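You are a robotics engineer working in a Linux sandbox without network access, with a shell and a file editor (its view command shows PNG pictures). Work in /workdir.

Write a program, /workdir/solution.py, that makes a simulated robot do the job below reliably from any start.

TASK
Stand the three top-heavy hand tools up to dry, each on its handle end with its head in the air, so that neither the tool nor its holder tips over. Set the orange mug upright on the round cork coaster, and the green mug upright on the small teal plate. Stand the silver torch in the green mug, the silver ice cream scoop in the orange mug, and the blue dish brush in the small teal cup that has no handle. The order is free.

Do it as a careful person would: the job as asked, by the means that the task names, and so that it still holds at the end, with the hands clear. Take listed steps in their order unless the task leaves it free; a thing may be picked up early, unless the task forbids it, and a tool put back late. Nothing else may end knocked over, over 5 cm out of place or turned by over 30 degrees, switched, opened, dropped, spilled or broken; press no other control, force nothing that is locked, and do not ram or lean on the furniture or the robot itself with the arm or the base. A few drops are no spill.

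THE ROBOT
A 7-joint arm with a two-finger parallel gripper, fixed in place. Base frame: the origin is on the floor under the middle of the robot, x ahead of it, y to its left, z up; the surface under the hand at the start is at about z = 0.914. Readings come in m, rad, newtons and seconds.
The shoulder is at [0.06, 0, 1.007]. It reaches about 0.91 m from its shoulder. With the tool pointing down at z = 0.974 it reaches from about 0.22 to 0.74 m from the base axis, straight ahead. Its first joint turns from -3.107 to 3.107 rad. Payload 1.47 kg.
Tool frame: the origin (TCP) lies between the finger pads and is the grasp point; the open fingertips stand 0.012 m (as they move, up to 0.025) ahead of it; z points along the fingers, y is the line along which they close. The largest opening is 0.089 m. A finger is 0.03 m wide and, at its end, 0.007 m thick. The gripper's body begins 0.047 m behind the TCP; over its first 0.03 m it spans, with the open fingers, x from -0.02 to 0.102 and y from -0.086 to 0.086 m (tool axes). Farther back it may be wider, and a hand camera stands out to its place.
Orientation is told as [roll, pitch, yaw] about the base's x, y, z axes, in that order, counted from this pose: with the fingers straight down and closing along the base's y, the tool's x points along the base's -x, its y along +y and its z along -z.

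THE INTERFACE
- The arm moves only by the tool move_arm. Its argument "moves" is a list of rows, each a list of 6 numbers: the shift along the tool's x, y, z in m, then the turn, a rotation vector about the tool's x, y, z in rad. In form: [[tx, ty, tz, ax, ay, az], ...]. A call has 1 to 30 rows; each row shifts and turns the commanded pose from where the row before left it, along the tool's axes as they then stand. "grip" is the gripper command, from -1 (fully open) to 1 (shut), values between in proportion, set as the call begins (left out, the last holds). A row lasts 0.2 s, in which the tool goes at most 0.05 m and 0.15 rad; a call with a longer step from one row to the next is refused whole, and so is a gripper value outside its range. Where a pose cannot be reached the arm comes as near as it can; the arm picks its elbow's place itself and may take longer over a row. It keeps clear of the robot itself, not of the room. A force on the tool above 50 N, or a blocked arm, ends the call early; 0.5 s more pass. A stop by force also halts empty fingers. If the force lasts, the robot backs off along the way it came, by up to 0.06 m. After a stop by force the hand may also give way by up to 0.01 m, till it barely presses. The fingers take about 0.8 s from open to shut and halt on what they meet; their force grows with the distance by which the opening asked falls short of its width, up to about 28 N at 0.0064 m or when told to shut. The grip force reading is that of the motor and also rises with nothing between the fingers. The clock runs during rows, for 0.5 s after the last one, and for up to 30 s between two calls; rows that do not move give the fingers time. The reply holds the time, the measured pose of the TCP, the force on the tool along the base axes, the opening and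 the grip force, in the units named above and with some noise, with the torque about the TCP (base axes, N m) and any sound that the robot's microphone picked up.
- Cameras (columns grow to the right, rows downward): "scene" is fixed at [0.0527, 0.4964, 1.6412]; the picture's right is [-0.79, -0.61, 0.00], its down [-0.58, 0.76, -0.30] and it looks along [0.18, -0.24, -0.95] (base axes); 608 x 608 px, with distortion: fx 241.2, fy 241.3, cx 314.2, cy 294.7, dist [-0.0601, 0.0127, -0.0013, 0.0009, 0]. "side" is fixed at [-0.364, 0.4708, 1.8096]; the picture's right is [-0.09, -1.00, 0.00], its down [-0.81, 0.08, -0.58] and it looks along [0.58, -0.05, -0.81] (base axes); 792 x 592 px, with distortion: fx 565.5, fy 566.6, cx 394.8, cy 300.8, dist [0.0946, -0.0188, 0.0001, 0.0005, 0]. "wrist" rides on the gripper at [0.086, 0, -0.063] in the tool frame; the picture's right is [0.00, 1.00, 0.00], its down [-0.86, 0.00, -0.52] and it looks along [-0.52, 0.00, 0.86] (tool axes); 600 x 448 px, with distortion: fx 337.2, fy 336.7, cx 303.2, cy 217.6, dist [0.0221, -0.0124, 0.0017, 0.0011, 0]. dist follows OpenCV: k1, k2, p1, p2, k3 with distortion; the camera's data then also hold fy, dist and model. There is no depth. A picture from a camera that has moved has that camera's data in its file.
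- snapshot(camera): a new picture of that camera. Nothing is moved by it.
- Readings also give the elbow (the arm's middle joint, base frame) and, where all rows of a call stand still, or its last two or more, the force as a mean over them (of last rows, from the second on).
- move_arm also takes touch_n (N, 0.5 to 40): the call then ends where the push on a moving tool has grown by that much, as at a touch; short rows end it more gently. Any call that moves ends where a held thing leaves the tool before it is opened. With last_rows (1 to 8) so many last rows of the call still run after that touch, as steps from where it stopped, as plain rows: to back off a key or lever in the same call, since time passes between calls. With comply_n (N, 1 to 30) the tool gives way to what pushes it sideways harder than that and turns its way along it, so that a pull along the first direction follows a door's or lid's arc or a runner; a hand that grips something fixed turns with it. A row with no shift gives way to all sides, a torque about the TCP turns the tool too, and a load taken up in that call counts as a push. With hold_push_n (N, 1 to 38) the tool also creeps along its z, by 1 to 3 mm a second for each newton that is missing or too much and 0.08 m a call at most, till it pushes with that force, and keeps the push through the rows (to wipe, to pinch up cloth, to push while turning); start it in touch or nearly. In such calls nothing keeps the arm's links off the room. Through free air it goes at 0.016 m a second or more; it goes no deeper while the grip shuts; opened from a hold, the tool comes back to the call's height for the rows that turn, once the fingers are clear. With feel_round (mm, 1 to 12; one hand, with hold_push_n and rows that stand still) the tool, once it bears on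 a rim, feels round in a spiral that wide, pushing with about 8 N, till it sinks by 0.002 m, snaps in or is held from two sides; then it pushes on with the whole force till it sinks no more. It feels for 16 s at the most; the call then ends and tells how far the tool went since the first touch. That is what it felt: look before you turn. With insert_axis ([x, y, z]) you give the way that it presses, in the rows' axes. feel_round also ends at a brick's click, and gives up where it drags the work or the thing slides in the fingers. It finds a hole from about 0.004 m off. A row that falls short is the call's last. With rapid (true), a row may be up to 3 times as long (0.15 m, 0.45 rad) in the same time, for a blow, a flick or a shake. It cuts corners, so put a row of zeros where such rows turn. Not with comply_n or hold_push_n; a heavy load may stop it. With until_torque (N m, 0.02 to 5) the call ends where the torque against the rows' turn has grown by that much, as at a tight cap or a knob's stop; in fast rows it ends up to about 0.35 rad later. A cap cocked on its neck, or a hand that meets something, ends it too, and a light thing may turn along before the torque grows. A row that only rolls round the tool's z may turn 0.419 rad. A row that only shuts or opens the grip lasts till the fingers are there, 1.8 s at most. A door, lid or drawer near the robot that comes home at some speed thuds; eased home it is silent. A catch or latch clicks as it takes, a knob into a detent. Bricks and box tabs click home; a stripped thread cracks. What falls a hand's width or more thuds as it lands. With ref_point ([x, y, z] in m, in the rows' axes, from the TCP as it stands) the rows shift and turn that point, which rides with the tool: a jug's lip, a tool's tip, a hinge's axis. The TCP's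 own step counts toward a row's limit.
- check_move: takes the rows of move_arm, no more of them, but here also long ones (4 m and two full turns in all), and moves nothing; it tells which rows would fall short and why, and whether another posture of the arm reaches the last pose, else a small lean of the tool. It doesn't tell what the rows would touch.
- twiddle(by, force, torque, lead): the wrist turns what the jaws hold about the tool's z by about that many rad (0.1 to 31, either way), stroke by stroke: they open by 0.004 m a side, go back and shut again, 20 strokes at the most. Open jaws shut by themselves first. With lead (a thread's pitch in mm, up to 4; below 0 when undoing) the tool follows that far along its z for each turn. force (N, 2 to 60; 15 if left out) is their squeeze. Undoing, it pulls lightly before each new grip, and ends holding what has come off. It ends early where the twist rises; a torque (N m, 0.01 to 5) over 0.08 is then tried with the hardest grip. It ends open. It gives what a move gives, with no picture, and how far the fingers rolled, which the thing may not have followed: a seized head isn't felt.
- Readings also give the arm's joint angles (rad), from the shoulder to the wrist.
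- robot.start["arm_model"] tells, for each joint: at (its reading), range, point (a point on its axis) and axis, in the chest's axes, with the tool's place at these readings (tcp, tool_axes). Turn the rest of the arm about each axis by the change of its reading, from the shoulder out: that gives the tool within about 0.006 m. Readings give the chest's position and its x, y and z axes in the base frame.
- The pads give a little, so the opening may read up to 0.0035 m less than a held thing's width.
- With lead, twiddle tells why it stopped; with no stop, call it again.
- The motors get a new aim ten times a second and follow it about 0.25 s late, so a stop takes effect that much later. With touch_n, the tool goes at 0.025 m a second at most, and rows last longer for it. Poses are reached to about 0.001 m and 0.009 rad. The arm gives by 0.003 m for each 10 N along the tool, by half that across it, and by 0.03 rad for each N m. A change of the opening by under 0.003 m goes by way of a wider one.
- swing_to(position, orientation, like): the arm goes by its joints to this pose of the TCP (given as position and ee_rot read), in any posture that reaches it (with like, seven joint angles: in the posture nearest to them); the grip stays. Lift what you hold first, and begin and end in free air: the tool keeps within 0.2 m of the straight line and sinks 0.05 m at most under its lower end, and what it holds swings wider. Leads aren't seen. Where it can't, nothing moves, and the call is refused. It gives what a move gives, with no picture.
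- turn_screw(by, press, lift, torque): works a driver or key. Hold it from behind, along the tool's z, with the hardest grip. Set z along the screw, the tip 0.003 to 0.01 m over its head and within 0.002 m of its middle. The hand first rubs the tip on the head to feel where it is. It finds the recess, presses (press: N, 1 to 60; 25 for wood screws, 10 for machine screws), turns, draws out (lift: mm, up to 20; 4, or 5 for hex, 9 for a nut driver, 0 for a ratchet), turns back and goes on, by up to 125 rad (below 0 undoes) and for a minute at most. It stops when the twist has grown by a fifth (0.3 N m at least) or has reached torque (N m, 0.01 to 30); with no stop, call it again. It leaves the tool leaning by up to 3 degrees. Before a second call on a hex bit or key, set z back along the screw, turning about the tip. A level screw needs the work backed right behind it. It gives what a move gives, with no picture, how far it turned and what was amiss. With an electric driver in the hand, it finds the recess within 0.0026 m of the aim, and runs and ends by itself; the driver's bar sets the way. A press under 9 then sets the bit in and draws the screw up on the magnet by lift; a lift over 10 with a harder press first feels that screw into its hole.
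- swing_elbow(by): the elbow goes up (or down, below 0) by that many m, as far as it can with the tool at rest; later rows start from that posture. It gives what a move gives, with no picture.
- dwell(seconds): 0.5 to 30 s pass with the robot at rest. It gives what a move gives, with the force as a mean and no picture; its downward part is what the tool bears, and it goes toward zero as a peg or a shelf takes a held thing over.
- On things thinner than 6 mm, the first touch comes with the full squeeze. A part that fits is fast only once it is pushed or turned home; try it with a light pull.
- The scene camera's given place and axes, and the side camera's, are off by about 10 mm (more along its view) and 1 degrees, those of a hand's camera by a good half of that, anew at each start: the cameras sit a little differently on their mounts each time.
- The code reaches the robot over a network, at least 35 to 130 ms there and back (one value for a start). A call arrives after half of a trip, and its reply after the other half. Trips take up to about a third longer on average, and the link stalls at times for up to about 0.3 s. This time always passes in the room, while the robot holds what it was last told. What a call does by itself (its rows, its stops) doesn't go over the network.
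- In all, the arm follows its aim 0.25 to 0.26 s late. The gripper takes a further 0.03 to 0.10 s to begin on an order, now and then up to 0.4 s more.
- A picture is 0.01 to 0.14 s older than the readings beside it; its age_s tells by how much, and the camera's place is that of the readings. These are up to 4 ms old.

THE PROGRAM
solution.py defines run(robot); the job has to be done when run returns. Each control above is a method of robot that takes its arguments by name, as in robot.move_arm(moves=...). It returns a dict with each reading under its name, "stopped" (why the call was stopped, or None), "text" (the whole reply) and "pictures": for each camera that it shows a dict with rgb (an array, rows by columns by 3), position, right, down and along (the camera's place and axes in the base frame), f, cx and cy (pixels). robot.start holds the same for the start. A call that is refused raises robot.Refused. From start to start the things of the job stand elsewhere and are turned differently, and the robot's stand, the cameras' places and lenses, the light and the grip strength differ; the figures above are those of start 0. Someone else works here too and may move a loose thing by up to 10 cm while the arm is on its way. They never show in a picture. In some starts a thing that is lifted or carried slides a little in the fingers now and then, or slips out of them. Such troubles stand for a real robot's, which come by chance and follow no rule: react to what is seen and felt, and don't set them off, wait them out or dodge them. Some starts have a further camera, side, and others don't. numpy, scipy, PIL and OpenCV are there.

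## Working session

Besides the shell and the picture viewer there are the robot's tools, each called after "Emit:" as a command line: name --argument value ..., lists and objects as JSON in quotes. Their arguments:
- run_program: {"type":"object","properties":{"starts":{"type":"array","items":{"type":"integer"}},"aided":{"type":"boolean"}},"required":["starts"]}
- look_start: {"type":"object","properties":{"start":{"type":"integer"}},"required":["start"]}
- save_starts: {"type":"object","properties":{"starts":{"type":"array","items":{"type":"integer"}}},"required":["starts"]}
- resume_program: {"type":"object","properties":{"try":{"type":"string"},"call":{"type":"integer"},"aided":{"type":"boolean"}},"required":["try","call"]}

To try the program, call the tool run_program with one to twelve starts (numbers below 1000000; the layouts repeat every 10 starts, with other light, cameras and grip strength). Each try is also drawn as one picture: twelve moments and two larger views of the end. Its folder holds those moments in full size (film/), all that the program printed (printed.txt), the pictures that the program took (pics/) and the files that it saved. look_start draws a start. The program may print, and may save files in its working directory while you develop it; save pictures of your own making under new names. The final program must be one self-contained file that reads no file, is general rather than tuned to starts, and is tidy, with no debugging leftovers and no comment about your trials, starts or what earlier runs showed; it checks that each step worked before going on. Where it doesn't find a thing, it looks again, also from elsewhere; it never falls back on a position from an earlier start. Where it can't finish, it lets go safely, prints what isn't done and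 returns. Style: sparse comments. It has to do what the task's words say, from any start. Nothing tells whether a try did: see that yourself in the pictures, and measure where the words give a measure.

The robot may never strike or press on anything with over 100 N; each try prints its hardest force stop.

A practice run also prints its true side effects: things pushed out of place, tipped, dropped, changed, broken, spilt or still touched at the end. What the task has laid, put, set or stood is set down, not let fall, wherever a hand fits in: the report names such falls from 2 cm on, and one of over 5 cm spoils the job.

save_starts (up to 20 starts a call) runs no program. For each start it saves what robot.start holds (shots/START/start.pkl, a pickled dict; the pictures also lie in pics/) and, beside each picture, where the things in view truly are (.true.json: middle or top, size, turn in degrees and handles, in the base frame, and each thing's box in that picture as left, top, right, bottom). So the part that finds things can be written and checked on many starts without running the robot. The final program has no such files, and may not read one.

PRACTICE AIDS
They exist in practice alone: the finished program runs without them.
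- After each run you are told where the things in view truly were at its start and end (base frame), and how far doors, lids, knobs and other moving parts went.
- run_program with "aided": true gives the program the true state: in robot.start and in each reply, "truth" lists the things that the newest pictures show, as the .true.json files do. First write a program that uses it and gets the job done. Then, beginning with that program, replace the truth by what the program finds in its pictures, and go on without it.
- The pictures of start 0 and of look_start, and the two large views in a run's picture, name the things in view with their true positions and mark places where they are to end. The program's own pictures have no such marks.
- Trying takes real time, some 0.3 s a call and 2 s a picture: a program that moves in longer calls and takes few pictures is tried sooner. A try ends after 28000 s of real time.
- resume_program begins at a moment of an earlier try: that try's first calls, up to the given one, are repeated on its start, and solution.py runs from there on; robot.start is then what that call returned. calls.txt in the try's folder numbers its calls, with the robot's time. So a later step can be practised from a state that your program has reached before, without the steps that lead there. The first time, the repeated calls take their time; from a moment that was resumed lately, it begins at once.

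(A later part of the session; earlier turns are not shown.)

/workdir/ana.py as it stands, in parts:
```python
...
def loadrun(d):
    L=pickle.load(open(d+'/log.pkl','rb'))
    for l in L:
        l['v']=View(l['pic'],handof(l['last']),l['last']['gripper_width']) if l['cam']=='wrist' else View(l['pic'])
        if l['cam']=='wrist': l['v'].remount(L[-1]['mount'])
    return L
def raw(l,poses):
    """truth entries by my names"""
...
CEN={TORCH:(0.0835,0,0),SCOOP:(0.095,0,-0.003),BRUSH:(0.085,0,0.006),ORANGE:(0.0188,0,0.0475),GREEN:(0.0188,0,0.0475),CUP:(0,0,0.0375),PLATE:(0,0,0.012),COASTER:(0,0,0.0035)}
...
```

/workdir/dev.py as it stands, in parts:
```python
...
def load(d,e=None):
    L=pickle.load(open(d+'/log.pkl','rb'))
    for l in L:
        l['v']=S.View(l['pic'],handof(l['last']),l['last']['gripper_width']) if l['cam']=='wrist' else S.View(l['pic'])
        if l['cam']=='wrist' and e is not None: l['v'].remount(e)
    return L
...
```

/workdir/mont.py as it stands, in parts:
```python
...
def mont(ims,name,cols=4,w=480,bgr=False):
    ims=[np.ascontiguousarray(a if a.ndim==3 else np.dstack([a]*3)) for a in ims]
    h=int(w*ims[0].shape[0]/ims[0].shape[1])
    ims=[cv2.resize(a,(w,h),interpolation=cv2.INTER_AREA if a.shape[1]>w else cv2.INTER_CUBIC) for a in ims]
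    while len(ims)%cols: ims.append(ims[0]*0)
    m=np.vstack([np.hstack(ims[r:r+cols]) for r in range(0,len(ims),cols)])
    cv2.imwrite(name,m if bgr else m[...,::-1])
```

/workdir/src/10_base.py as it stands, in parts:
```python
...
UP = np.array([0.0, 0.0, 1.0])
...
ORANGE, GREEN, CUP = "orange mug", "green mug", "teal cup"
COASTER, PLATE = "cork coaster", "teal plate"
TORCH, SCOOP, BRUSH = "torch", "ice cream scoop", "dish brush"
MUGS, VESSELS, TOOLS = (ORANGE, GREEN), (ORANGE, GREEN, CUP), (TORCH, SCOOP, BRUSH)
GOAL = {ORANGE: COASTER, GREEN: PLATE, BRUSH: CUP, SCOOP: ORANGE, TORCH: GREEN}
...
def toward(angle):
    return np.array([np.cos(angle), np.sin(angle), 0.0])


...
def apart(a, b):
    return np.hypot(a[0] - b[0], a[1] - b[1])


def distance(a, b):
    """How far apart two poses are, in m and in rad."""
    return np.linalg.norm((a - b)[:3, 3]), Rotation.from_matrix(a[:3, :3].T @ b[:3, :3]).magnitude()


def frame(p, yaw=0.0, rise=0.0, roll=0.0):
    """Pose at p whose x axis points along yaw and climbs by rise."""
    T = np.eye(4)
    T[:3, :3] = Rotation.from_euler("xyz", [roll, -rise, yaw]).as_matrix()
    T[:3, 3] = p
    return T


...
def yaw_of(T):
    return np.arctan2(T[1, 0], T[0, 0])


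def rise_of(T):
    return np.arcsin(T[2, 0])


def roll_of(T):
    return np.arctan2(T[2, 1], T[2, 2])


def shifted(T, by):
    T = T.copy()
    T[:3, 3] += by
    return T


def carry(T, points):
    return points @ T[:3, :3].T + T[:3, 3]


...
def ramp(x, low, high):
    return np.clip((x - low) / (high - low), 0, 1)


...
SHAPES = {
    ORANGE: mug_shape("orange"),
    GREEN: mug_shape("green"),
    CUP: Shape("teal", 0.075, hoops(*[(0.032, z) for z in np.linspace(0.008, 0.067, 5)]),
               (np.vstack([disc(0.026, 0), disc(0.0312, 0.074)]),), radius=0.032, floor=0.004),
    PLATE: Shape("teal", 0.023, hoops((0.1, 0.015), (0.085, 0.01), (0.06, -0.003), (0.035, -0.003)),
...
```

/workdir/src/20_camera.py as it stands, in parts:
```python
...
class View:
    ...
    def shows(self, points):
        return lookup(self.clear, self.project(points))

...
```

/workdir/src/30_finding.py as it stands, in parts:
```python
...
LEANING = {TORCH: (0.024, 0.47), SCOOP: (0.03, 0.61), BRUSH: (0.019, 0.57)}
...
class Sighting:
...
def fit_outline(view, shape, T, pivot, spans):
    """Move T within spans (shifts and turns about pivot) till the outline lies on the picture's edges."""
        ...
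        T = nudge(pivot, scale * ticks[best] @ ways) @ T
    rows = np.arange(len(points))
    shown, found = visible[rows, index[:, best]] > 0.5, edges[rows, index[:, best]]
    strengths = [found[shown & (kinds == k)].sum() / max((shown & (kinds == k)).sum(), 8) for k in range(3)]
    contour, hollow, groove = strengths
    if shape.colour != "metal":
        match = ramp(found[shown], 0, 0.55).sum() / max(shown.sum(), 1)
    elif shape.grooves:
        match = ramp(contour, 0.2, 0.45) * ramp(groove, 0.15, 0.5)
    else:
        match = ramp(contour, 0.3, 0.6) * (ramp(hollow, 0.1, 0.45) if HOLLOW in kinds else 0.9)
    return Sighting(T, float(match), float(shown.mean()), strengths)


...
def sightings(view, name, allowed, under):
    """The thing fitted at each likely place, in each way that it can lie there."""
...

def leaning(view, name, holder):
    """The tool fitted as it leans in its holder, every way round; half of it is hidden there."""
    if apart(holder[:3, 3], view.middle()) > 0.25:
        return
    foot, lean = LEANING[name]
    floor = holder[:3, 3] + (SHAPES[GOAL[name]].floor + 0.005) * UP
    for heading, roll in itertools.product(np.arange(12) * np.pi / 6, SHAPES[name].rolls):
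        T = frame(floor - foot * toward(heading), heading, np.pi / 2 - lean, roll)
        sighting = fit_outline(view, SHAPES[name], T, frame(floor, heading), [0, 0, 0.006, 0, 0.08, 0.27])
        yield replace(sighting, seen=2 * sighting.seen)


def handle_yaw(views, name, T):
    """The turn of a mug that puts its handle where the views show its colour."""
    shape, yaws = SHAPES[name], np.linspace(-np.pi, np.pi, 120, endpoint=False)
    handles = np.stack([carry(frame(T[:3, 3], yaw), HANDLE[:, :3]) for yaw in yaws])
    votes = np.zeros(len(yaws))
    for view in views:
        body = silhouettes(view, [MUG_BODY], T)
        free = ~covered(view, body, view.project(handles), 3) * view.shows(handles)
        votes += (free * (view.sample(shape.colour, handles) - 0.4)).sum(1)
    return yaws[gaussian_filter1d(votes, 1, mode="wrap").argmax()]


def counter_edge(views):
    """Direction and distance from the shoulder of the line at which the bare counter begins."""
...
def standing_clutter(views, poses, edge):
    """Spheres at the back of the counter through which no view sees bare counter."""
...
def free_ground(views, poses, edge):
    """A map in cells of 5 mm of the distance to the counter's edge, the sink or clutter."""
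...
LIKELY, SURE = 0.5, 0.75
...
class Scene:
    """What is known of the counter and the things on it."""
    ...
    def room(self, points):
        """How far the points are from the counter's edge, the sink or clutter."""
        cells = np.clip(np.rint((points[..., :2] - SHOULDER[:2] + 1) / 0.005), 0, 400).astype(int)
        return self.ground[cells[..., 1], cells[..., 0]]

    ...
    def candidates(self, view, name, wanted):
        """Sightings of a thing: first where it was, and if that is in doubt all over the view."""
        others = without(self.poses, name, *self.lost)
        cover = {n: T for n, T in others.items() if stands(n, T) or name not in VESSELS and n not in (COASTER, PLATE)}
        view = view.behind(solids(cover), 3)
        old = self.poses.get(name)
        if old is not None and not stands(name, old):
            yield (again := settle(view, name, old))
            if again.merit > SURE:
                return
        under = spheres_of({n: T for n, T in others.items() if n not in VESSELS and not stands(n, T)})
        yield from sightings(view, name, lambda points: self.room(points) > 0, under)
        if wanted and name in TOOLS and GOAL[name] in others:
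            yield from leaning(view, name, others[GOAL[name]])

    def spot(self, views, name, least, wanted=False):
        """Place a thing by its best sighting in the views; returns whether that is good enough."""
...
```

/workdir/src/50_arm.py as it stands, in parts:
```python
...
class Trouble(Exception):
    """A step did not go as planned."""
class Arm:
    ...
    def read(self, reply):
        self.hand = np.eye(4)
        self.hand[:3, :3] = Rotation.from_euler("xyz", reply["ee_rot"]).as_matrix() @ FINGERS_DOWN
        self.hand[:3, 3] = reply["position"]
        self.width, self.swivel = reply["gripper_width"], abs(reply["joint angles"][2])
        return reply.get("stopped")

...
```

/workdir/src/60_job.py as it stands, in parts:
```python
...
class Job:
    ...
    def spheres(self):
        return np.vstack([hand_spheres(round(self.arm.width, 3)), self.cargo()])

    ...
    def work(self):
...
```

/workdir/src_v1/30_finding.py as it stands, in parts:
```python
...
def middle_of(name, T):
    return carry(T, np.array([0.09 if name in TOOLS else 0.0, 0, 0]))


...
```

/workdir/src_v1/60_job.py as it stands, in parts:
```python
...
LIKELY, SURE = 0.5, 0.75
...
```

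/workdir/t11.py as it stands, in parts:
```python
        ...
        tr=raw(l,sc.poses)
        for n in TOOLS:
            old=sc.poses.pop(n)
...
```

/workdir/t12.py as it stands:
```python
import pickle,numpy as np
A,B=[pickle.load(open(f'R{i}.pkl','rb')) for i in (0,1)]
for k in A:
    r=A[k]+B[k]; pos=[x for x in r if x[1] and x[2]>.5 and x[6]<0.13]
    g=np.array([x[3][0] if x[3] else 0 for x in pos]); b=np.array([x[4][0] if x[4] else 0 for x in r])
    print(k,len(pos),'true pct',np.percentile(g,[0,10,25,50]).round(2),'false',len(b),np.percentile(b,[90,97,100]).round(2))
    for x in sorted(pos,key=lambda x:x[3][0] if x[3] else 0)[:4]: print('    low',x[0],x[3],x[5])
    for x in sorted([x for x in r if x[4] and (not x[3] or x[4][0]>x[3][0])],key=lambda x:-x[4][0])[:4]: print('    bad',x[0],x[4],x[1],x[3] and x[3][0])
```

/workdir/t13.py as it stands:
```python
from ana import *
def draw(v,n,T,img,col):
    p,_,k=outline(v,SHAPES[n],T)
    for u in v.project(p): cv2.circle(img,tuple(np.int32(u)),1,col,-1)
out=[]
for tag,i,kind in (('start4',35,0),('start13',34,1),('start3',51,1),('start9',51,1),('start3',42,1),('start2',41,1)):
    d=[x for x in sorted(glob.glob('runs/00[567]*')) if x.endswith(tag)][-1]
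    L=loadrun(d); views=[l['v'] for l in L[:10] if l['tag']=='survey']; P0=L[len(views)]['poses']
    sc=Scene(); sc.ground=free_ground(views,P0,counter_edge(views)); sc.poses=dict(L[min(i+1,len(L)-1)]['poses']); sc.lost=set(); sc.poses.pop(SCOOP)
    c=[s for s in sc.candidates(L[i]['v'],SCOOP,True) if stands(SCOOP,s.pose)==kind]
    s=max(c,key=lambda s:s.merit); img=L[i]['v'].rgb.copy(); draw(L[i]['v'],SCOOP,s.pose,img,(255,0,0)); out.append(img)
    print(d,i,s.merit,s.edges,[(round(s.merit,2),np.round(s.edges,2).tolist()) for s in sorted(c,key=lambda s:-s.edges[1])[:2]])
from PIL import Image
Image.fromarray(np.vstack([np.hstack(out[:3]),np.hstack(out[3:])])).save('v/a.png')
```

View /workdir/v/a.png

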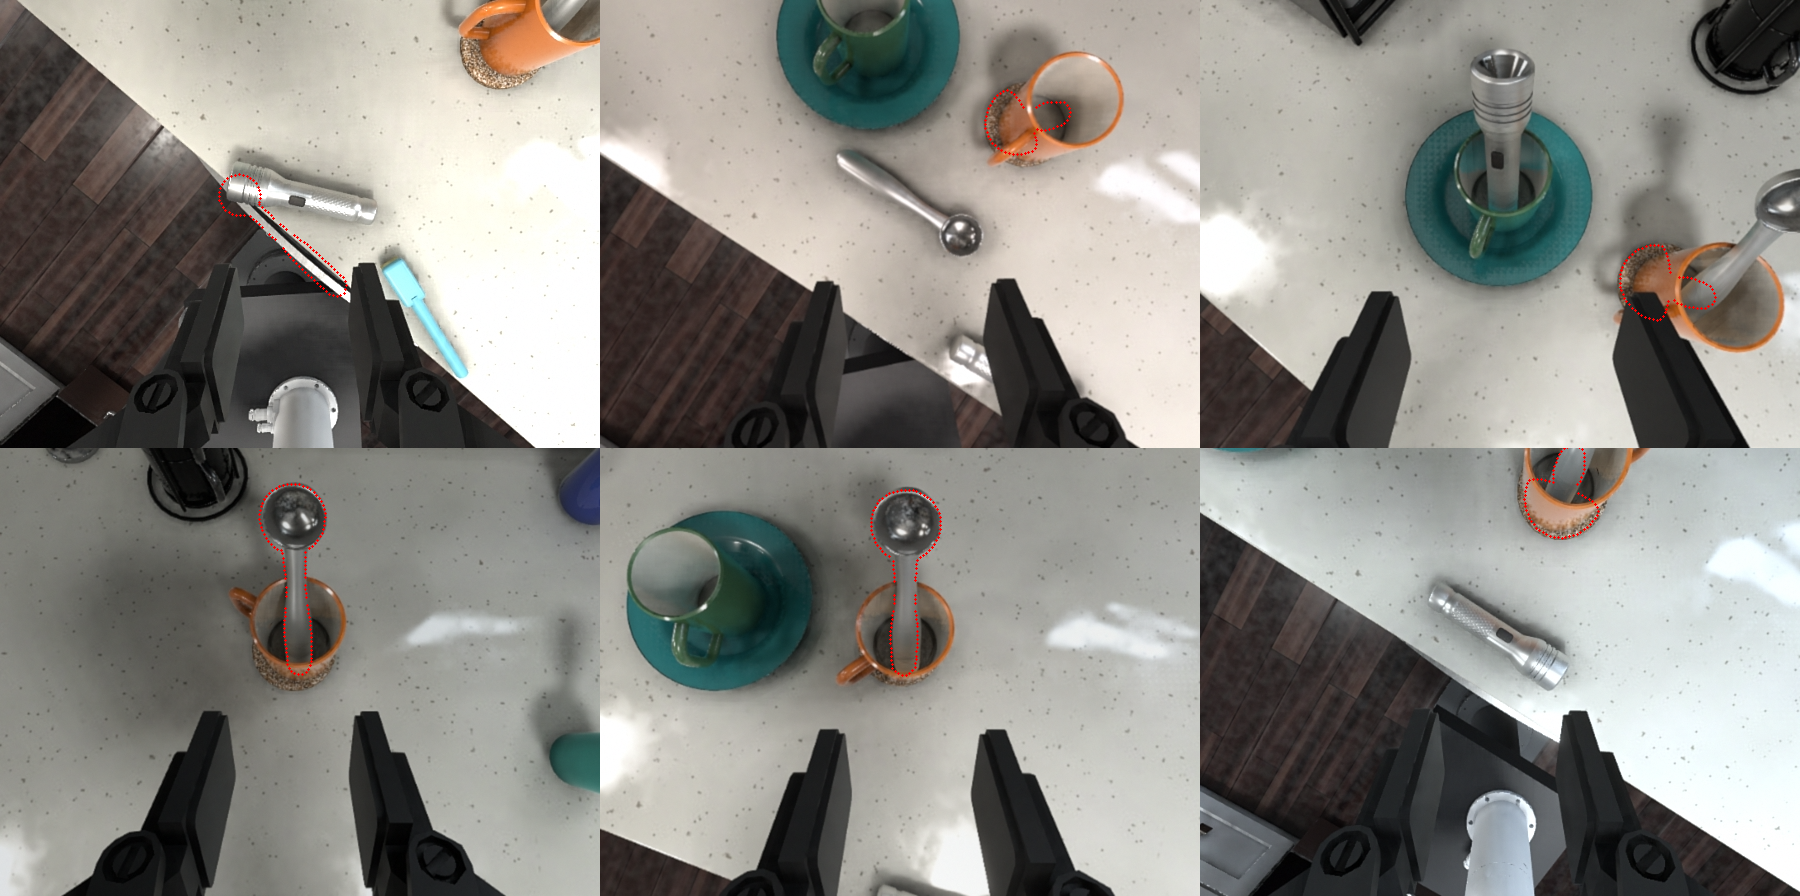

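```bash
cd /workdir; python - <<'E'
p='src/30_finding.py'; s=open(p).read()
a=s.index('def leaning('); b=s.index('def handle_yaw')
s=s[:a]+'''def leaning(view, name, holder):
    """The tool fitted as it leans in its holder, every way round that shows its head."""
    shape, (foot, lean) = SHAPES[name], LEANING[name]
    floor = holder[:3, 3] + (SHAPES[GOAL[name]].floor + 0.005) * UP
    head = shape.spheres[shape.spheres[:, 0] > 0.13, :3]
    for heading, roll in itertools.product(np.arange(12) * np.pi / 6, shape.rolls):
        T = frame(floor - foot * toward(heading), heading, np.pi / 2 - lean, roll)
        if view.shows(carry(T, head)[None]).mean() > 0.5:
            fit = fit_outline(view, shape, T, frame(floor, heading), [0, 0, 0.006, 0, 0.08, 0.27])
            seen = view.shows(carry(fit.pose, head)[None]).mean() * ramp(fit.seen, 0.2, 0.45)
            yield Sighting(fit.pose, np.sqrt(fit.match), seen)


'''+s[b:]
s=s.replace("ramp(groove, 0.15, 0.5)","ramp(groove, 0.15, 0.42)")
s=s.replace("""        yield from sightings(view, name, lambda points: self.room(points) > 0, under)
        if wanted and name in TOOLS and GOAL[name] in others:
""","""        for sighting in sightings(view, name, lambda points: self.room(points) > 0, under):
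            if self.room(middle_of(name, sighting.pose)) > 0.012:
                yield sighting
        if wanted and name in TOOLS and GOAL[name] in others:
""")
open(p,'w').write(s)
E
sed -i 's/for n in TOOLS:/for n in eval(sys.argv[2]):/' t11.py
export OMP_NUM_THREADS=1; time (python t11.py 0 "[SCOOP]" & python t11.py 1 "[SCOOP]"; wait); python t12.py | sed 's/np.float[0-9]*//g'
```

```text
('ice cream scoop', 0) 35 true pct [0.59 0.73 0.8  0.86] false 229 [0.42 0.54 0.66]
    low t5/34 ((0.59), 1.0, [0.48, 0.46, 0.0], (-0.0)) 0
    low 11/53 ((0.7), 1.0, [0.51, 0.55, 0.0], (-0.0)) 0
    low t3/35 ((0.71), 0.96, [0.51, 0.5, 0.0], (-0.0)) 0
    low t1/42 ((0.73), 0.94, [0.52, 0.58, 0.0], (-0.0)) 0
    bad 13/18 ((0.63), 0.64, [0.54, 0.59, 0.0], (0.0)) True None
    bad t3/16 ((0.59), 0.44, [0.62, 0.54, 0.0], (0.0)) True 0.39
    bad t6/34 ((0.51), 0.92, [0.48, 0.0, 0.0], (3.1)) True None
    bad 10/12 ((0.47), 0.76, [0.47, 0.0, 0.0], (3.1)) True None
('ice cream scoop', 1) 11 true pct [0.   0.73 0.74 0.76] false 229 [0.   0.13 0.44]
    low 13/46 None 103
    low t3/42 ((0.73), (1.0), [0, 0, 0], (3.1)) 54
    low t9/51 ((0.73), (1.0), [0, 0, 0], (3.1)) 54
    low t2/40 ((0.74), (1.0), [0, 0, 0], (3.1)) 53
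    bad t5/14 ((0.44), (1.0), [0, 0, 0], (-3.1)) False None
    bad t3/15 ((0.3), (1.0), [0, 0, 0], (3.1)) False None
    bad t8/22 ((0.29), (1.0), [0, 0, 0], (-0.0)) False None
    bad t8/15 ((0.26), (1.0), [0, 0, 0], (3.1)) False None
real	2m28.580s
user	4m9.715s
sys	0m15.832s
```

```bash
cd /workdir; sed -i "s/^for tag,i,kind in .*/for tag,i,kind in eval(sys.argv[1]):/" t13.py; python t13.py "(('start13',18,0),('start3',16,0),('start6',34,0),('start10',12,0),('start13',46,0),('start5',14,1))" | sed 's/np.float[0-9]*//g'
```

```text
runs/007_start13 18 0.6305318 [(0.5383511661196192), (0.5879716140232462), (0.0)] [((0.5), [0.68, 0.6, 0.0]), ((0.63), [0.54, 0.59, 0.0])]
runs/006_start3 16 0.59387755 [(0.6198045416983745), (0.5386456572679267), (0.0)] [((0.57), [0.76, 0.57, 0.0]), ((0.59), [0.62, 0.54, 0.0])]
runs/007_start6 34 0.5133482 [(0.4842914174562554), (0.0), (0.0)] [((0.22), [0.42, 0.31, 0.0]), ((0.07), [0.42, 0.18, 0.0])]
runs/007_start10 12 0.47412264 [(0.4734437055078247), (0.0), (0.0)] [((0.34), [0.46, 0.33, 0.0]), ((0.47), [0.47, 0.0, 0.0])]
runs/007_start13 46 0.43499997 [(0.6984080077492373), (0.0), (0.0)] [((0.0), [0.47, 0.1, 0.0]), ((0.0), [0.35, 0.05, 0.0])]
runs/006_start5 14 0.4417709073430391 (0, 0, 0) [((0.0), [0, 0, 0]), ((0.0), [0, 0, 0])]
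```

View /workdir/v/a.png

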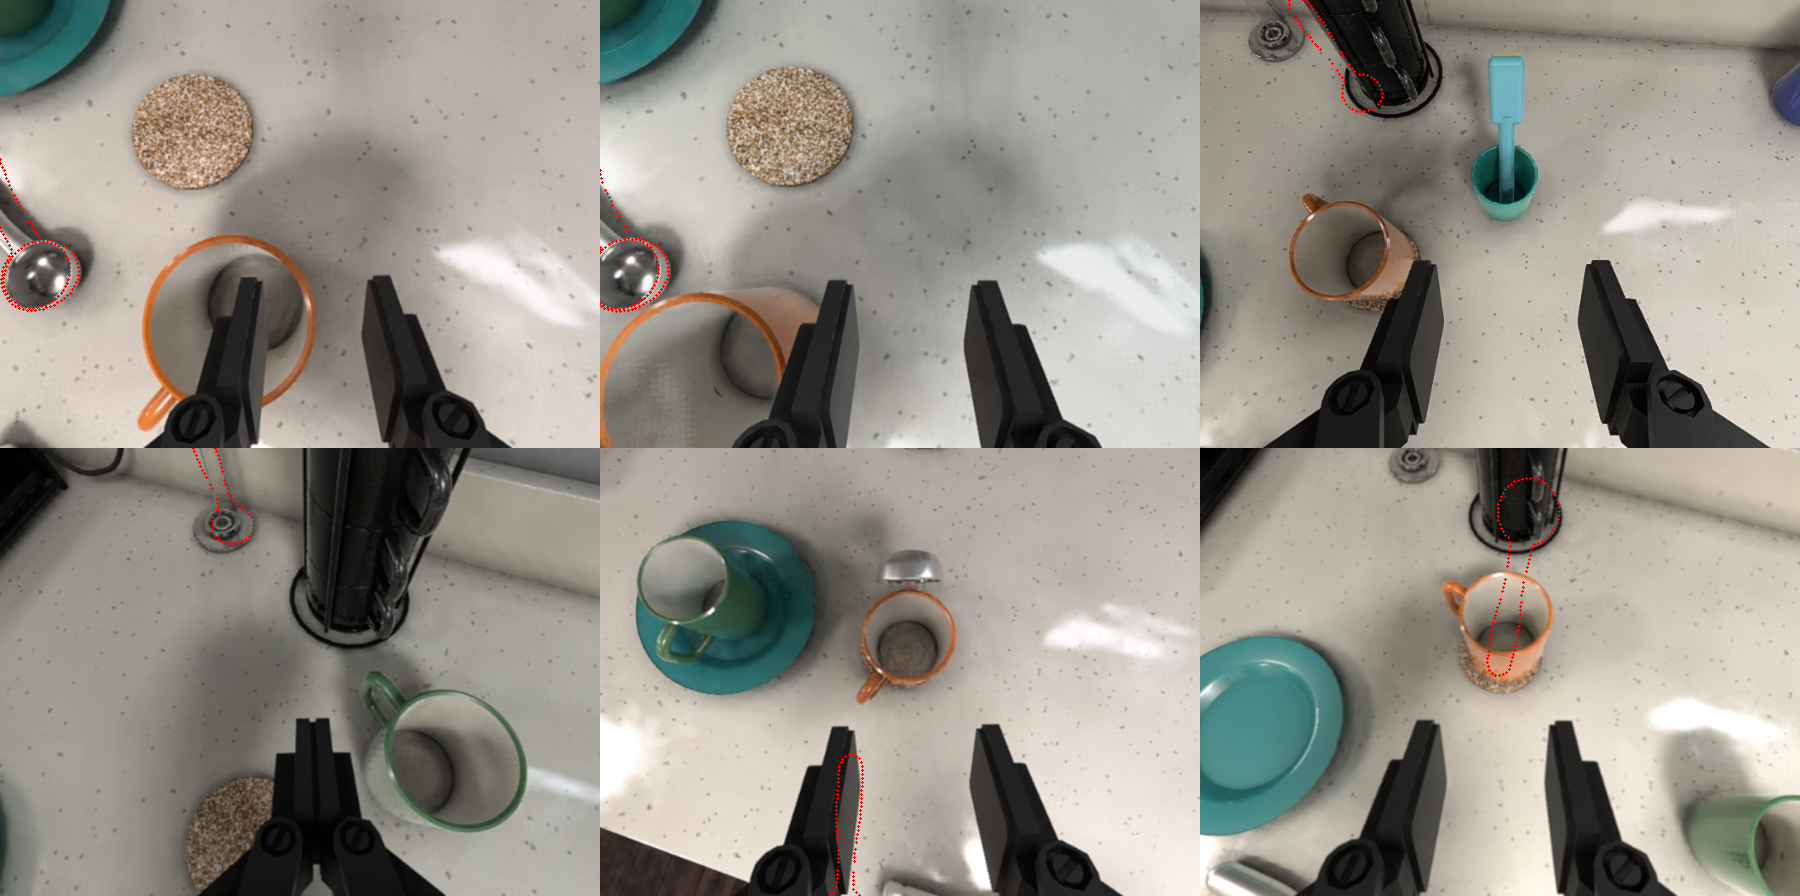

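```bash
cd /workdir; grep -n "" runs/007_start13/log.txt | grep -A42 " pic 40 " | cut -c1-230; python - <<'E'
from ana import *
L=loadrun('runs/007_start13')
for i in range(38,len(L)):
    t=raw(L[i],L[i]['poses'])
    if SCOOP in t: print(i,L[i]['tag'],t[SCOOP]['centre'],t[SCOOP]['tilt'],t[SCOOP]['yaw'],t.get(ORANGE,{}).get('centre'))
mont([L[i]['v'].rgb for i in range(40,min(52,len(L)))],'v/a.png',4,450)
E
```

```text
163:110 pic 40 transfer>deliver>seek
164:   spot orange mug 0.90 1.00 [0.31  0.526 0.921] -153
165:111 214.9 move_arm transfer>deliver>travel 8 {} [0.326, 0.5605, 1.1618] w 0.0193 F [0.5, -0.5, -1.6] el 1.2685 J [2.6, -0.5, -1.4, 2.0, -2.2, 0.3, 1.7]
166:112 pic 41 transfer>deliver
167:113 215.9 move_arm transfer>deliver>set_down 2 {} [0.3258, 0.5569, 1.1615] w 0.0193 F [0.1, 0.2, 0.2] el 1.2714 J [2.6, -0.5, -1.4, 2.0, -2.2, 0.3, 1.7]
168:114 217.5 move_arm transfer>deliver>set_down 5 {'touch_n': 2.5} [0.3234, 0.5519, 1.145] w 0.0193 F [0.3, 0.0, -0.5] el 1.2628 J [2.6, -0.6, -1.4, 2.1, -2.2, 0.3, 1.8] STOP stopped in row 1: the force on the tool changed by as 
169:NOTE touch True 0.092
170:115 218.5 move_arm transfer>deliver>set_down 2 {} [0.3261, 0.5587, 1.1605] w 0.0193 F [-0.1, 0.3, -1.0] el 1.2674 J [2.6, -0.5, -1.4, 2.0, -2.2, 0.3, 1.7]
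171:116 221.2 move_arm transfer>deliver>seek>travel 10 {} [0.3818, 0.3977, 1.1611] w 0.0193 F [-0.3, -0.2, -0.8] el 1.235 J [1.9, -0.8, -1.1, 2.3, -2.1, 0.1, 1.4]
172:117 pic 42 transfer>deliver>seek
173:   spot orange mug 0.88 1.00 [0.31  0.527 0.921] -153
174:118 223.6 move_arm transfer>deliver>travel 8 {} [0.3248, 0.5579, 1.1612] w 0.0193 F [-1.0, -0.3, -1.6] el 1.2518 J [2.6, -0.6, -1.4, 2.0, -2.1, 0.4, 1.6]
175:119 pic 43 transfer>deliver
176:120 224.6 move_arm transfer>deliver>set_down 2 {} [0.3248, 0.559, 1.1618] w 0.0193 F [0.0, 0.5, -1.7] el 1.2539 J [2.6, -0.6, -1.4, 2.0, -2.1, 0.4, 1.6]
177:121 230.4 move_arm transfer>deliver>set_down 5 {'touch_n': 2.5} [0.312, 0.5313, 1.043] w 0.0193 F [-1.1, 1.3, -0.7] el 1.2142 J [2.7, -0.8, -1.4, 2.3, -2.6, 0.6, 1.9] STOP stopped in row 5: the force on the tool changed by as 
178:NOTE touch True -0.01
179:122 231.8 move_arm transfer>deliver>set_down 3 {'touch_n': 2.5} [0.3162, 0.5412, 1.042] w 0.0193 F [0.3, 0.4, -0.6] el 1.2327 J [2.7, -0.7, -1.5, 2.2, -2.4, 0.5, 1.8] STOP stopped in row 3: the force on the tool changed by as 
180:123 pic 44 transfer>deliver>set_down
181:124 232.8 move_arm transfer>deliver>set_down 1 {'grip': 0.1} [0.3166, 0.541, 1.042] w 0.04 F [0.3, -0.3, 0.4] el 1.2327 J [2.7, -0.7, -1.5, 2.2, -2.4, 0.5, 1.8]
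182:125 234.3 move_arm transfer>deliver>set_down 5 {} [0.2913, 0.4816, 1.0693] w 0.04 F [0.2, -0.1, -0.5] el 1.2433 J [2.3, -0.7, -1.2, 2.4, -2.3, 0.4, 1.7]
183:126 pic 45 transfer
184:127 236.6 move_arm transfer>find>seek>travel 8 {} [0.2681, 0.443, 1.2007] w 0.04 F [-0.1, 0.1, -1.0] el 1.2593 J [2.3, -0.7, -0.8, 2.0, -0.8, 1.1, 0.5]
185:128 pic 46 transfer>find>seek
186:   spot orange mug 0.96 1.00 [0.309 0.523 0.921] -156
187:   spot teal plate 0.82 1.00 [0.15  0.656 0.914] 0
188:   spot green mug 0.91 1.00 [0.152 0.657 0.919] -141
189:129 240.2 move_arm transfer>find>seek>travel 9 {} [0.2399, 0.2505, 1.215] w 0.04 F [-0.6, 0.1, -0.4] el 1.2301 J [2.0, -0.9, -0.5, 2.0, -0.6, 1.8, 0.6]
190:130 pic 47 transfer>find>seek
191:   spot torch 0.90 1.00 [0.241 0.246 0.934] -41
192:131 241.7 move_arm transfer>approach 1 {'grip': -0.47} [0.2399, 0.2507, 1.2149] w 0.0653 F [-0.3, -1.0, 0.6] el 1.2301 J [2.0, -0.9, -0.5, 2.0, -0.6, 1.8, 0.6]
193:132 246.7 move_arm transfer>approach>travel 22 {} [0.2762, 0.2136, 1.0557] w 0.0653 F [-0.6, 0.3, -0.1] el 1.2478 J [1.5, -0.8, -0.6, 2.3, -0.3, 1.5, 1.8]
194:133 pic 48 transfer>approach
195:   spot torch 0.72 1.00 [0.238 0.246 0.934] -41
196:134 249.5 move_arm transfer>pick 4 {} [0.2772, 0.2146, 1.0025] w 0.0653 F [0.9, -0.1, -0.5] el 1.2459 J [1.5, -0.8, -0.7, 2.4, -0.3, 1.3, 1.8]
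197:135 252.5 move_arm transfer>pick 3 {'touch_n': 4} [0.2786, 0.2118, 0.9437] w 0.0653 F [-0.5, 0.5, -0.2] el 1.2472 J [1.5, -0.7, -0.7, 2.6, -0.4, 1.2, 1.8]
198:136 254.2 move_arm transfer>pick 1 {'grip': 1.0} [0.2787, 0.2119, 0.944] w 0.044 F [0.5, -0.2, -1.0] el 1.2472 J [1.5, -0.7, -0.7, 2.6, -0.4, 1.2, 1.8]
199:137 pic 49 transfer>pick
200:138 255.6 move_arm transfer>pick 4 {} [0.2801, 0.2123, 0.9841] w 0.044 F [-0.4, 0.2, -2.1] el 1.2464 J [1.5, -0.8, -0.7, 2.5, -0.3, 1.3, 1.8]
201:139 pic 50 transfer>pick
202:140 261.7 move_arm transfer>deliver>seek>travel 27 {} [0.0109, 0.5338, 1.1808] w 0.044 F [0.1, -0.2, -2.8] el 1.2977 J [2.0, -0.4, -0.3, 2.3, -1.2, 0.3, 1.2]
203:141 pic 51 transfer>deliver>seek
204:   spot green mug 0.86 1.00 [0.153 0.657 0.919] -171
205:   spot teal plate 0.71 0.55 [0.146 0.656 0.914] 0
38 transfer>deliver>seek [0.393, 0.417, 1.125] 85 69.0 [0.293, 0.519, 0.968]
39 transfer>deliver [0.332, 0.575, 1.13] 86 76.0 [0.293, 0.519, 0.968]
40 transfer>deliver>seek [0.39, 0.415, 1.127] 85 71.0 [0.293, 0.519, 0.968]
41 transfer>deliver [0.334, 0.578, 1.127] 85 70.0 [0.293, 0.519, 0.968]
42 transfer>deliver>seek [0.39, 0.415, 1.126] 86 70.0 [0.293, 0.519, 0.968]
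43 transfer>deliver [0.333, 0.575, 1.127] 86 71.0 [0.293, 0.519, 0.968]
44 transfer>deliver>set_down [0.331, 0.571, 1.007] 103 -116.0 [0.292, 0.516, 0.968]
45 transfer [0.331, 0.57, 1.007] 103 -116.0 [0.292, 0.516, 0.968]
46 transfer>find>seek [0.331, 0.57, 1.007] 103 -116.0 [0.292, 0.516, 0.968]
47 transfer>find>seek [0.331, 0.57, 1.007] 103 -116.0 [0.292, 0.516, 0.968]
48 transfer>approach [0.331, 0.57, 1.007] 103 -116.0 [0.292, 0.516, 0.968]
49 transfer>pick [0.331, 0.57, 1.007] 103 -116.0 [0.292, 0.516, 0.968]
50 transfer>pick [0.331, 0.57, 1.007] 103 -116.0 [0.292, 0.516, 0.968]
51 transfer>deliver>seek [0.331, 0.57, 1.007] 103 -116.0 [0.292, 0.516, 0.968]
52 transfer>deliver [0.331, 0.57, 1.007] 103 -116.0 [0.292, 0.516, 0.968]
53 transfer>deliver>set_down [0.331, 0.57, 1.007] 103 -116.0 [0.292, 0.516, 0.968]
54 transfer [0.331, 0.57, 1.007] 103 -116.0 [0.292, 0.516, 0.968]
55 transfer>find>seek [0.331, 0.57, 1.007] 103 -116.0 [0.292, 0.516, 0.968]
```

View /workdir/v/a.png

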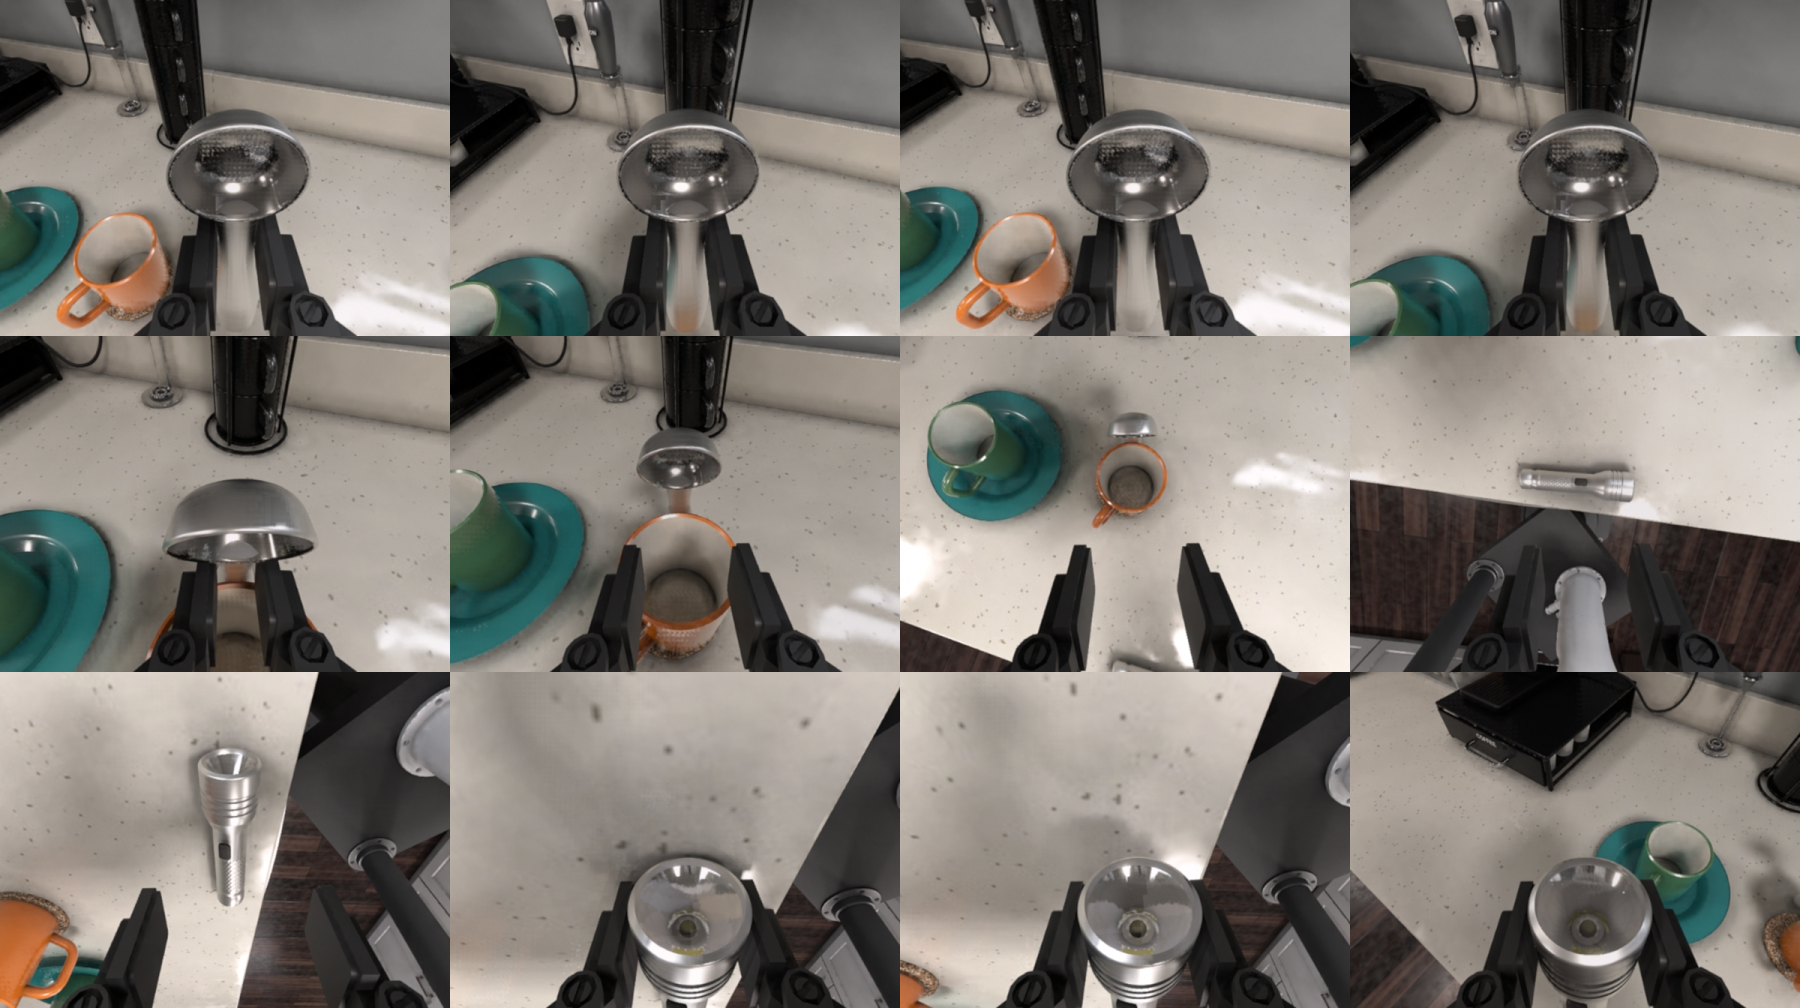

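```bash
cd /workdir; python - <<'E' | sed 's/np.float[0-9]*//g'
import pickle,numpy as np
A,B=[pickle.load(open(f'R{i}.pkl','rb')) for i in (0,1)]
r=A['ice cream scoop',0]+B['ice cream scoop',0]
for x in r:
    if x[1] and x[5]>20 and x[3]: print(x)
print([ (x[0],x[4][0],x[4][2][0]) for x in r if x[4] and x[4][2][1]==0 and x[4][0]>0.4 and (not x[3] or x[3][0]<0.3)])
E
cat > hooks.py <<'E'


# ---------------------------------------------------------------- development log (not in the final program)
import pickle, sys, time, traceback
np.set_printoptions(precision=3, suppress=True, linewidth=200)
_F = open("log.txt", "w")
_LOG = []
_DROPS = {}
def _P(*a): print(*a, file=_F, flush=True)
def _stack():
    return ">".join(f.name for f in traceback.extract_stack()[:-2] if hasattr(Job, f.name) and f.name not in ("work", "look", "move"))
class _Spy:
    def __init__(s, robot):
        s.r, s.start, s.Refused, s.last, s.n, s.job, s.t = robot, robot.start, robot.Refused, robot.start, 0, None, time.process_time()
    def __getattr__(s, name):
        def call(**k):
            s.n += 1
            cpu = time.process_time() - s.t
            if name == "move_arm" and s.job and s.job.held and _DROPS: _maybe_drop(s, k)
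            r = getattr(s.r, name)(**k)
            if name == "snapshot":
                j = s.job
                _LOG.append(dict(tag=_stack(), cam=k["camera"], pic=r["pictures"][k["camera"]], truth=r.get("truth"), n=s.n,
                                 last={a: b for a, b in s.last.items() if a not in ("pictures",)},
                                 poses={a: b.copy() for a, b in j.scene.poses.items()}, held=j.held, grip=j.grip, mount=j.mount, lost=set(j.scene.lost)))
                _P(s.n, "pic", len(_LOG) - 1, _stack())
            elif "position" in r:
                s.last = r
                _P(s.n, r["clock"], f"cpu{cpu:.1f}", name[:5], _stack(), len(k.get("moves", ())), {a: round(b, 2) for a, b in k.items() if a in ("grip", "touch_n")}, r["position"], "w", r["gripper_width"], "F", r["contact_force"],
                   "el", r["elbow"][2], "J", [round(a, 1) for a in r["joint angles"]], *(["STOP", r["stopped"][:90]] if r["stopped"] else []),
                   *[f"!! {a}: {b}" for a, b in r.items() if "reach" in a or "sound" in a or "heard" in a or "micro" in a])
            s.t = time.process_time()
            return r
        return call
_spot = Scene.spot
def _spot2(self, views, name, least, wanted=False):
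    old = self.poses.get(name)
    best = [0]
    cand = self.candidates
    def spy(*a):
        for s in cand(*a):
            best[0] = max(best[0], s.merit); yield s
    self.candidates = spy
    ok = _spot(self, views, name, least, wanted)
    del self.candidates
    T = self.poses.get(name)
    if ok and (wanted or old is None or apart(middle_of(name, old), middle_of(name, T)) > 0.004): _P("   spot", name, f"{best[0]:.2f}", middle_of(name, T), np.degrees([yaw_of(T), rise_of(T), roll_of(T)]).round())
    elif not ok and least < SURE: _P("   NOT SEEN", name, f"{best[0]:.2f}")
    return ok
Scene.spot = _spot2
_in_hand = in_hand
def in_hand(view, name, T):
    s = _in_hand(view, name, T); d = distance(shifted(T, middle_of(name, T) - T[:3, 3]), shifted(s.pose, middle_of(name, s.pose) - s.pose[:3, 3]))
    _P(f"   in_hand {s.match:.2f} moved {d[0] * 1000:.1f} mm {np.degrees(d[1]):.1f} deg"); _LOG[-1]["seen_grip"] = np.linalg.inv(view.hand) @ s.pose if s.match > 0.45 else None
    return s
_init = Trouble.__init__
def _tinit(self, *a):
    _P("TROUBLE", *a, _stack()); Exception.__init__(self, *a)
Trouble.__init__ = _tinit
_let_go = Job.let_go
def _let_go2(self, T):
    _P(f"NOTE touch {self.held[:5]} {1000 * ((self.arm.hand @ self.grip)[2, 3] - T[2, 3]):.0f}"); _let_go(self, T)
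Job.let_go = _let_go2
def run(robot):
    spy = _Spy(robot); t = time.process_time()
    try:
        spy.job = Job(spy); spy.job.work()
    except Exception:
        _P(traceback.format_exc()); print(traceback.format_exc()[-500:])
    finally:
        _P("END cpu", round(time.process_time() - t), spy.job.mount, {a: b[:3, 3] for a, b in spy.job.scene.poses.items()})
        pickle.dump(_LOG, open("log.pkl", "wb")); pickle.dump(vars(spy.job.scene), open("scene.pkl", "wb"))
E
cat t5.py | head -40
```

```text
('t7/50', True, (1.0), ((0.89), 0.84, [0.71, 0.0, 0.0], (3.1)), ((0.19), 0.81, [0.36, 0.0, 0.0], (3.1)), 177, (0.11233662129308421))
('t7/51', True, (1.0), ((0.64), 0.89, [0.51, 0.0, 0.0], (3.1)), ((0.0), 0.92, [0.49, 0.09, 0.0], (0.0)), 177, (0.19369596141603568))
('t7/61', True, (1.0), ((0.64), 0.9, [0.51, 0.0, 0.0], (3.1)), None, 177, (0.19547968961969078))
[('13/46', (0.43), 0.7), ('10/12', (0.47), 0.47), ('t6/34', (0.51), 0.48), ('t6/52', (0.43), 0.58), ('t8/49', (0.47), 0.46)]
from dev import *
from S import *
np.set_printoptions(precision=2,suppress=True)
E=pickle.load(open('E.pkl','rb'))
ims=[]
for st in range(10):
    L=load(f'runs/003_start{st}',E[st]); P={}
    for l in L: P.update(truth(l['truth']))
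    V=[l['v'] for l in L if l['cam']=='wrist']
    t=time.time(); e1=counter_edge(V[:1]); edge=counter_edge(V[:4]); cl=standing_clutter(V[:8],P,edge); t1=time.time()-t
    t=time.time(); order=best_order(list(GOAL),P,cl); print(st,np.array(e1),np.array(edge),len(cl),round(t1,1),round(time.time()-t,1),end=' ')
    im=np.full((400,400,3),255,np.uint8); px=lambda p:(int(260-p[1]*280+ (0 if edge[0]>0.4 else -60)),int(330-p[0]*280))
    for c in cl: g=int(230-(c[2]-TOP)*650); cv2.circle(im,px(c),4,(g,g,g),-1)
    for n,T in P.items():
        for c in carry_spheres(T,SHAPES[n].spheres): cv2.circle(im,px(c),int(c[3]*280),dict(orange=(255,128,0),green=(0,160,0),teal=(0,160,160),cork=(160,120,60),metal=(120,120,120),blue=(80,170,255))[SHAPES[n].colour],-1)
    cv2.circle(im,px(SHOULDER),6,(255,0,0),-1); m=SHOULDER+edge[1]*toward(edge[0]); cv2.line(im,px(m+toward(edge[0]+1.57)),px(m-toward(edge[0]+1.57)),(0,0,0))
    for n in order:
        g,end=best_grasp(n,P,cl); c=cylindrical(g.hand); print(f'| {n[:5]} {g.cost-end.cost:.1f}+{end.cost:.1f} d{c[3]:.1f} t{c[4]:.2f} o{g.opening*1000:.0f} T{end.turn}',end=' '); P[n]=end.rest
    print(); ims.append(im)
mont(ims,'v/a.png',cols=5,w=400)
```

```bash
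cd /workdir; sed -i 's/if HOLLOW in kinds else 0.9)/if HOLLOW in kinds else 0.85)/' src/30_finding.py
cat > t14.py <<'E'
# offline survey -> scenes
from ana import *
out={}
for d in sorted(glob.glob('runs/00[567]*'))[int(sys.argv[1])::2]:
    L=loadrun(d); views=[l['v'] for l in L[:10] if l['tag']=='survey']; t=time.time()
    sc=Scene()
    for n in VESSELS+(COASTER,PLATE)+TOOLS: sc.spot(views,n,LIKELY)
    t1=time.time()-t
    e=counter_edge(views); sc.clutter=standing_clutter(views,sc.poses,e); sc.ground=free_ground(views,sc.poses,e)
    tr={}
    for l in L[:len(views)]: tr.update(raw(l,sc.poses))
    print(d,len(views),sc.lost,round(t1,1),round(time.time()-t,1),{n[:5]:(round(1000*apart(carry(T,np.array(CEN[n])),tr[n]['centre'])),round(np.degrees(roll_of(T)))) for n,T in sc.poses.items() if n in tr})
    out[int(d.split('start')[1])]=(vars(sc),e)
pickle.dump(out,open(f'SC{sys.argv[1]}.pkl','wb'))
E
export OMP_NUM_THREADS=1; time (python t14.py 0 & python t14.py 1; wait)
```

```text
runs/006_start2 7 set() 14.7 15.8 {'orang': (1, 0), 'green': (1, 0), 'teal ': (2, 0), 'cork ': (1, 0), 'torch': (1, 0), 'ice c': (2, 0), 'dish ': (1, 0)}
runs/006_start4 7 set() 12.5 13.6 {'orang': (1, 0), 'green': (2, 0), 'teal ': (1, 0), 'cork ': (1, 0), 'torch': (1, 0), 'ice c': (2, 0), 'dish ': (1, 0)}
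runs/007_start10 7 set() 12.3 13.4 {'orang': (1, 0), 'green': (0, 0), 'teal ': (2, 0), 'cork ': (2, 0), 'torch': (1, 0), 'ice c': (3, 0), 'dish ': (1, 0)}
runs/007_start12 9 set() 18.7 19.9 {'orang': (1, 0), 'green': (1, 0), 'teal ': (1, 0), 'cork ': (1, 0), 'torch': (1, 0), 'ice c': (2, 0), 'dish ': (1, 0)}
runs/007_start6 7 set() 15.7 16.5 {'orang': (1, 0), 'green': (1, 0), 'teal ': (2, 0), 'cork ': (1, 0), 'torch': (2, 0), 'ice c': (4, 0), 'dish ': (1, 0)}
runs/007_start8 7 set() 13.0 13.9 {'orang': (1, 0), 'green': (1, 0), 'teal ': (1, 0), 'cork ': (2, 0), 'torch': (1, 0), 'ice c': (2, 0), 'dish ': (1, 0)}
runs/005_start1 9 set() 22.8 24.2 {'orang': (0, 0), 'green': (1, 0), 'teal ': (2, 0), 'cork ': (2, 0), 'torch': (2, 0), 'ice c': (1, 0), 'dish ': (1, 0)}
runs/006_start3 7 set() 11.9 13.3 {'orang': (2, 0), 'green': (1, 0), 'teal ': (1, 0), 'cork ': (1, 0), 'torch': (1, 0), 'ice c': (3, 0), 'dish ': (2, 0)}
runs/006_start5 7 set() 11.5 12.4 {'orang': (1, 0), 'green': (3, 0), 'teal ': (2, 0), 'cork ': (2, 0), 'torch': (1, 0), 'ice c': (2, 0), 'dish ': (1, 0)}
runs/007_start11 9 set() 16.1 17.5 {'orang': (1, 0), 'green': (2, 0), 'teal ': (1, 0), 'cork ': (1, 0), 'torch': (2, 0), 'ice c': (2, 0), 'dish ': (0, 0)}
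runs/007_start13 7 set() 10.8 11.6 {'orang': (1, 0), 'green': (1, 0), 'teal ': (1, 0), 'cork ': (2, 0), 'torch': (1, 0), 'ice c': (3, 0), 'dish ': (1, 0)}
runs/007_start7 8 set() 13.9 15.2 {'orang': (0, 0), 'green': (2, 0), 'teal ': (1, 0), 'cork ': (1, 0), 'torch': (0, 0), 'ice c': (2, 0), 'dish ': (1, 0)}
runs/007_start9 9 set() 18.2 19.7 {'orang': (1, 0), 'green': (0, 0), 'teal ': (2, 0), 'cork ': (0, 0), 'torch': (0, 0), 'ice c': (2, 0), 'dish ': (1, 0)}
real	2m0.860s
user	3m24.664s
sys	0m9.502s
```

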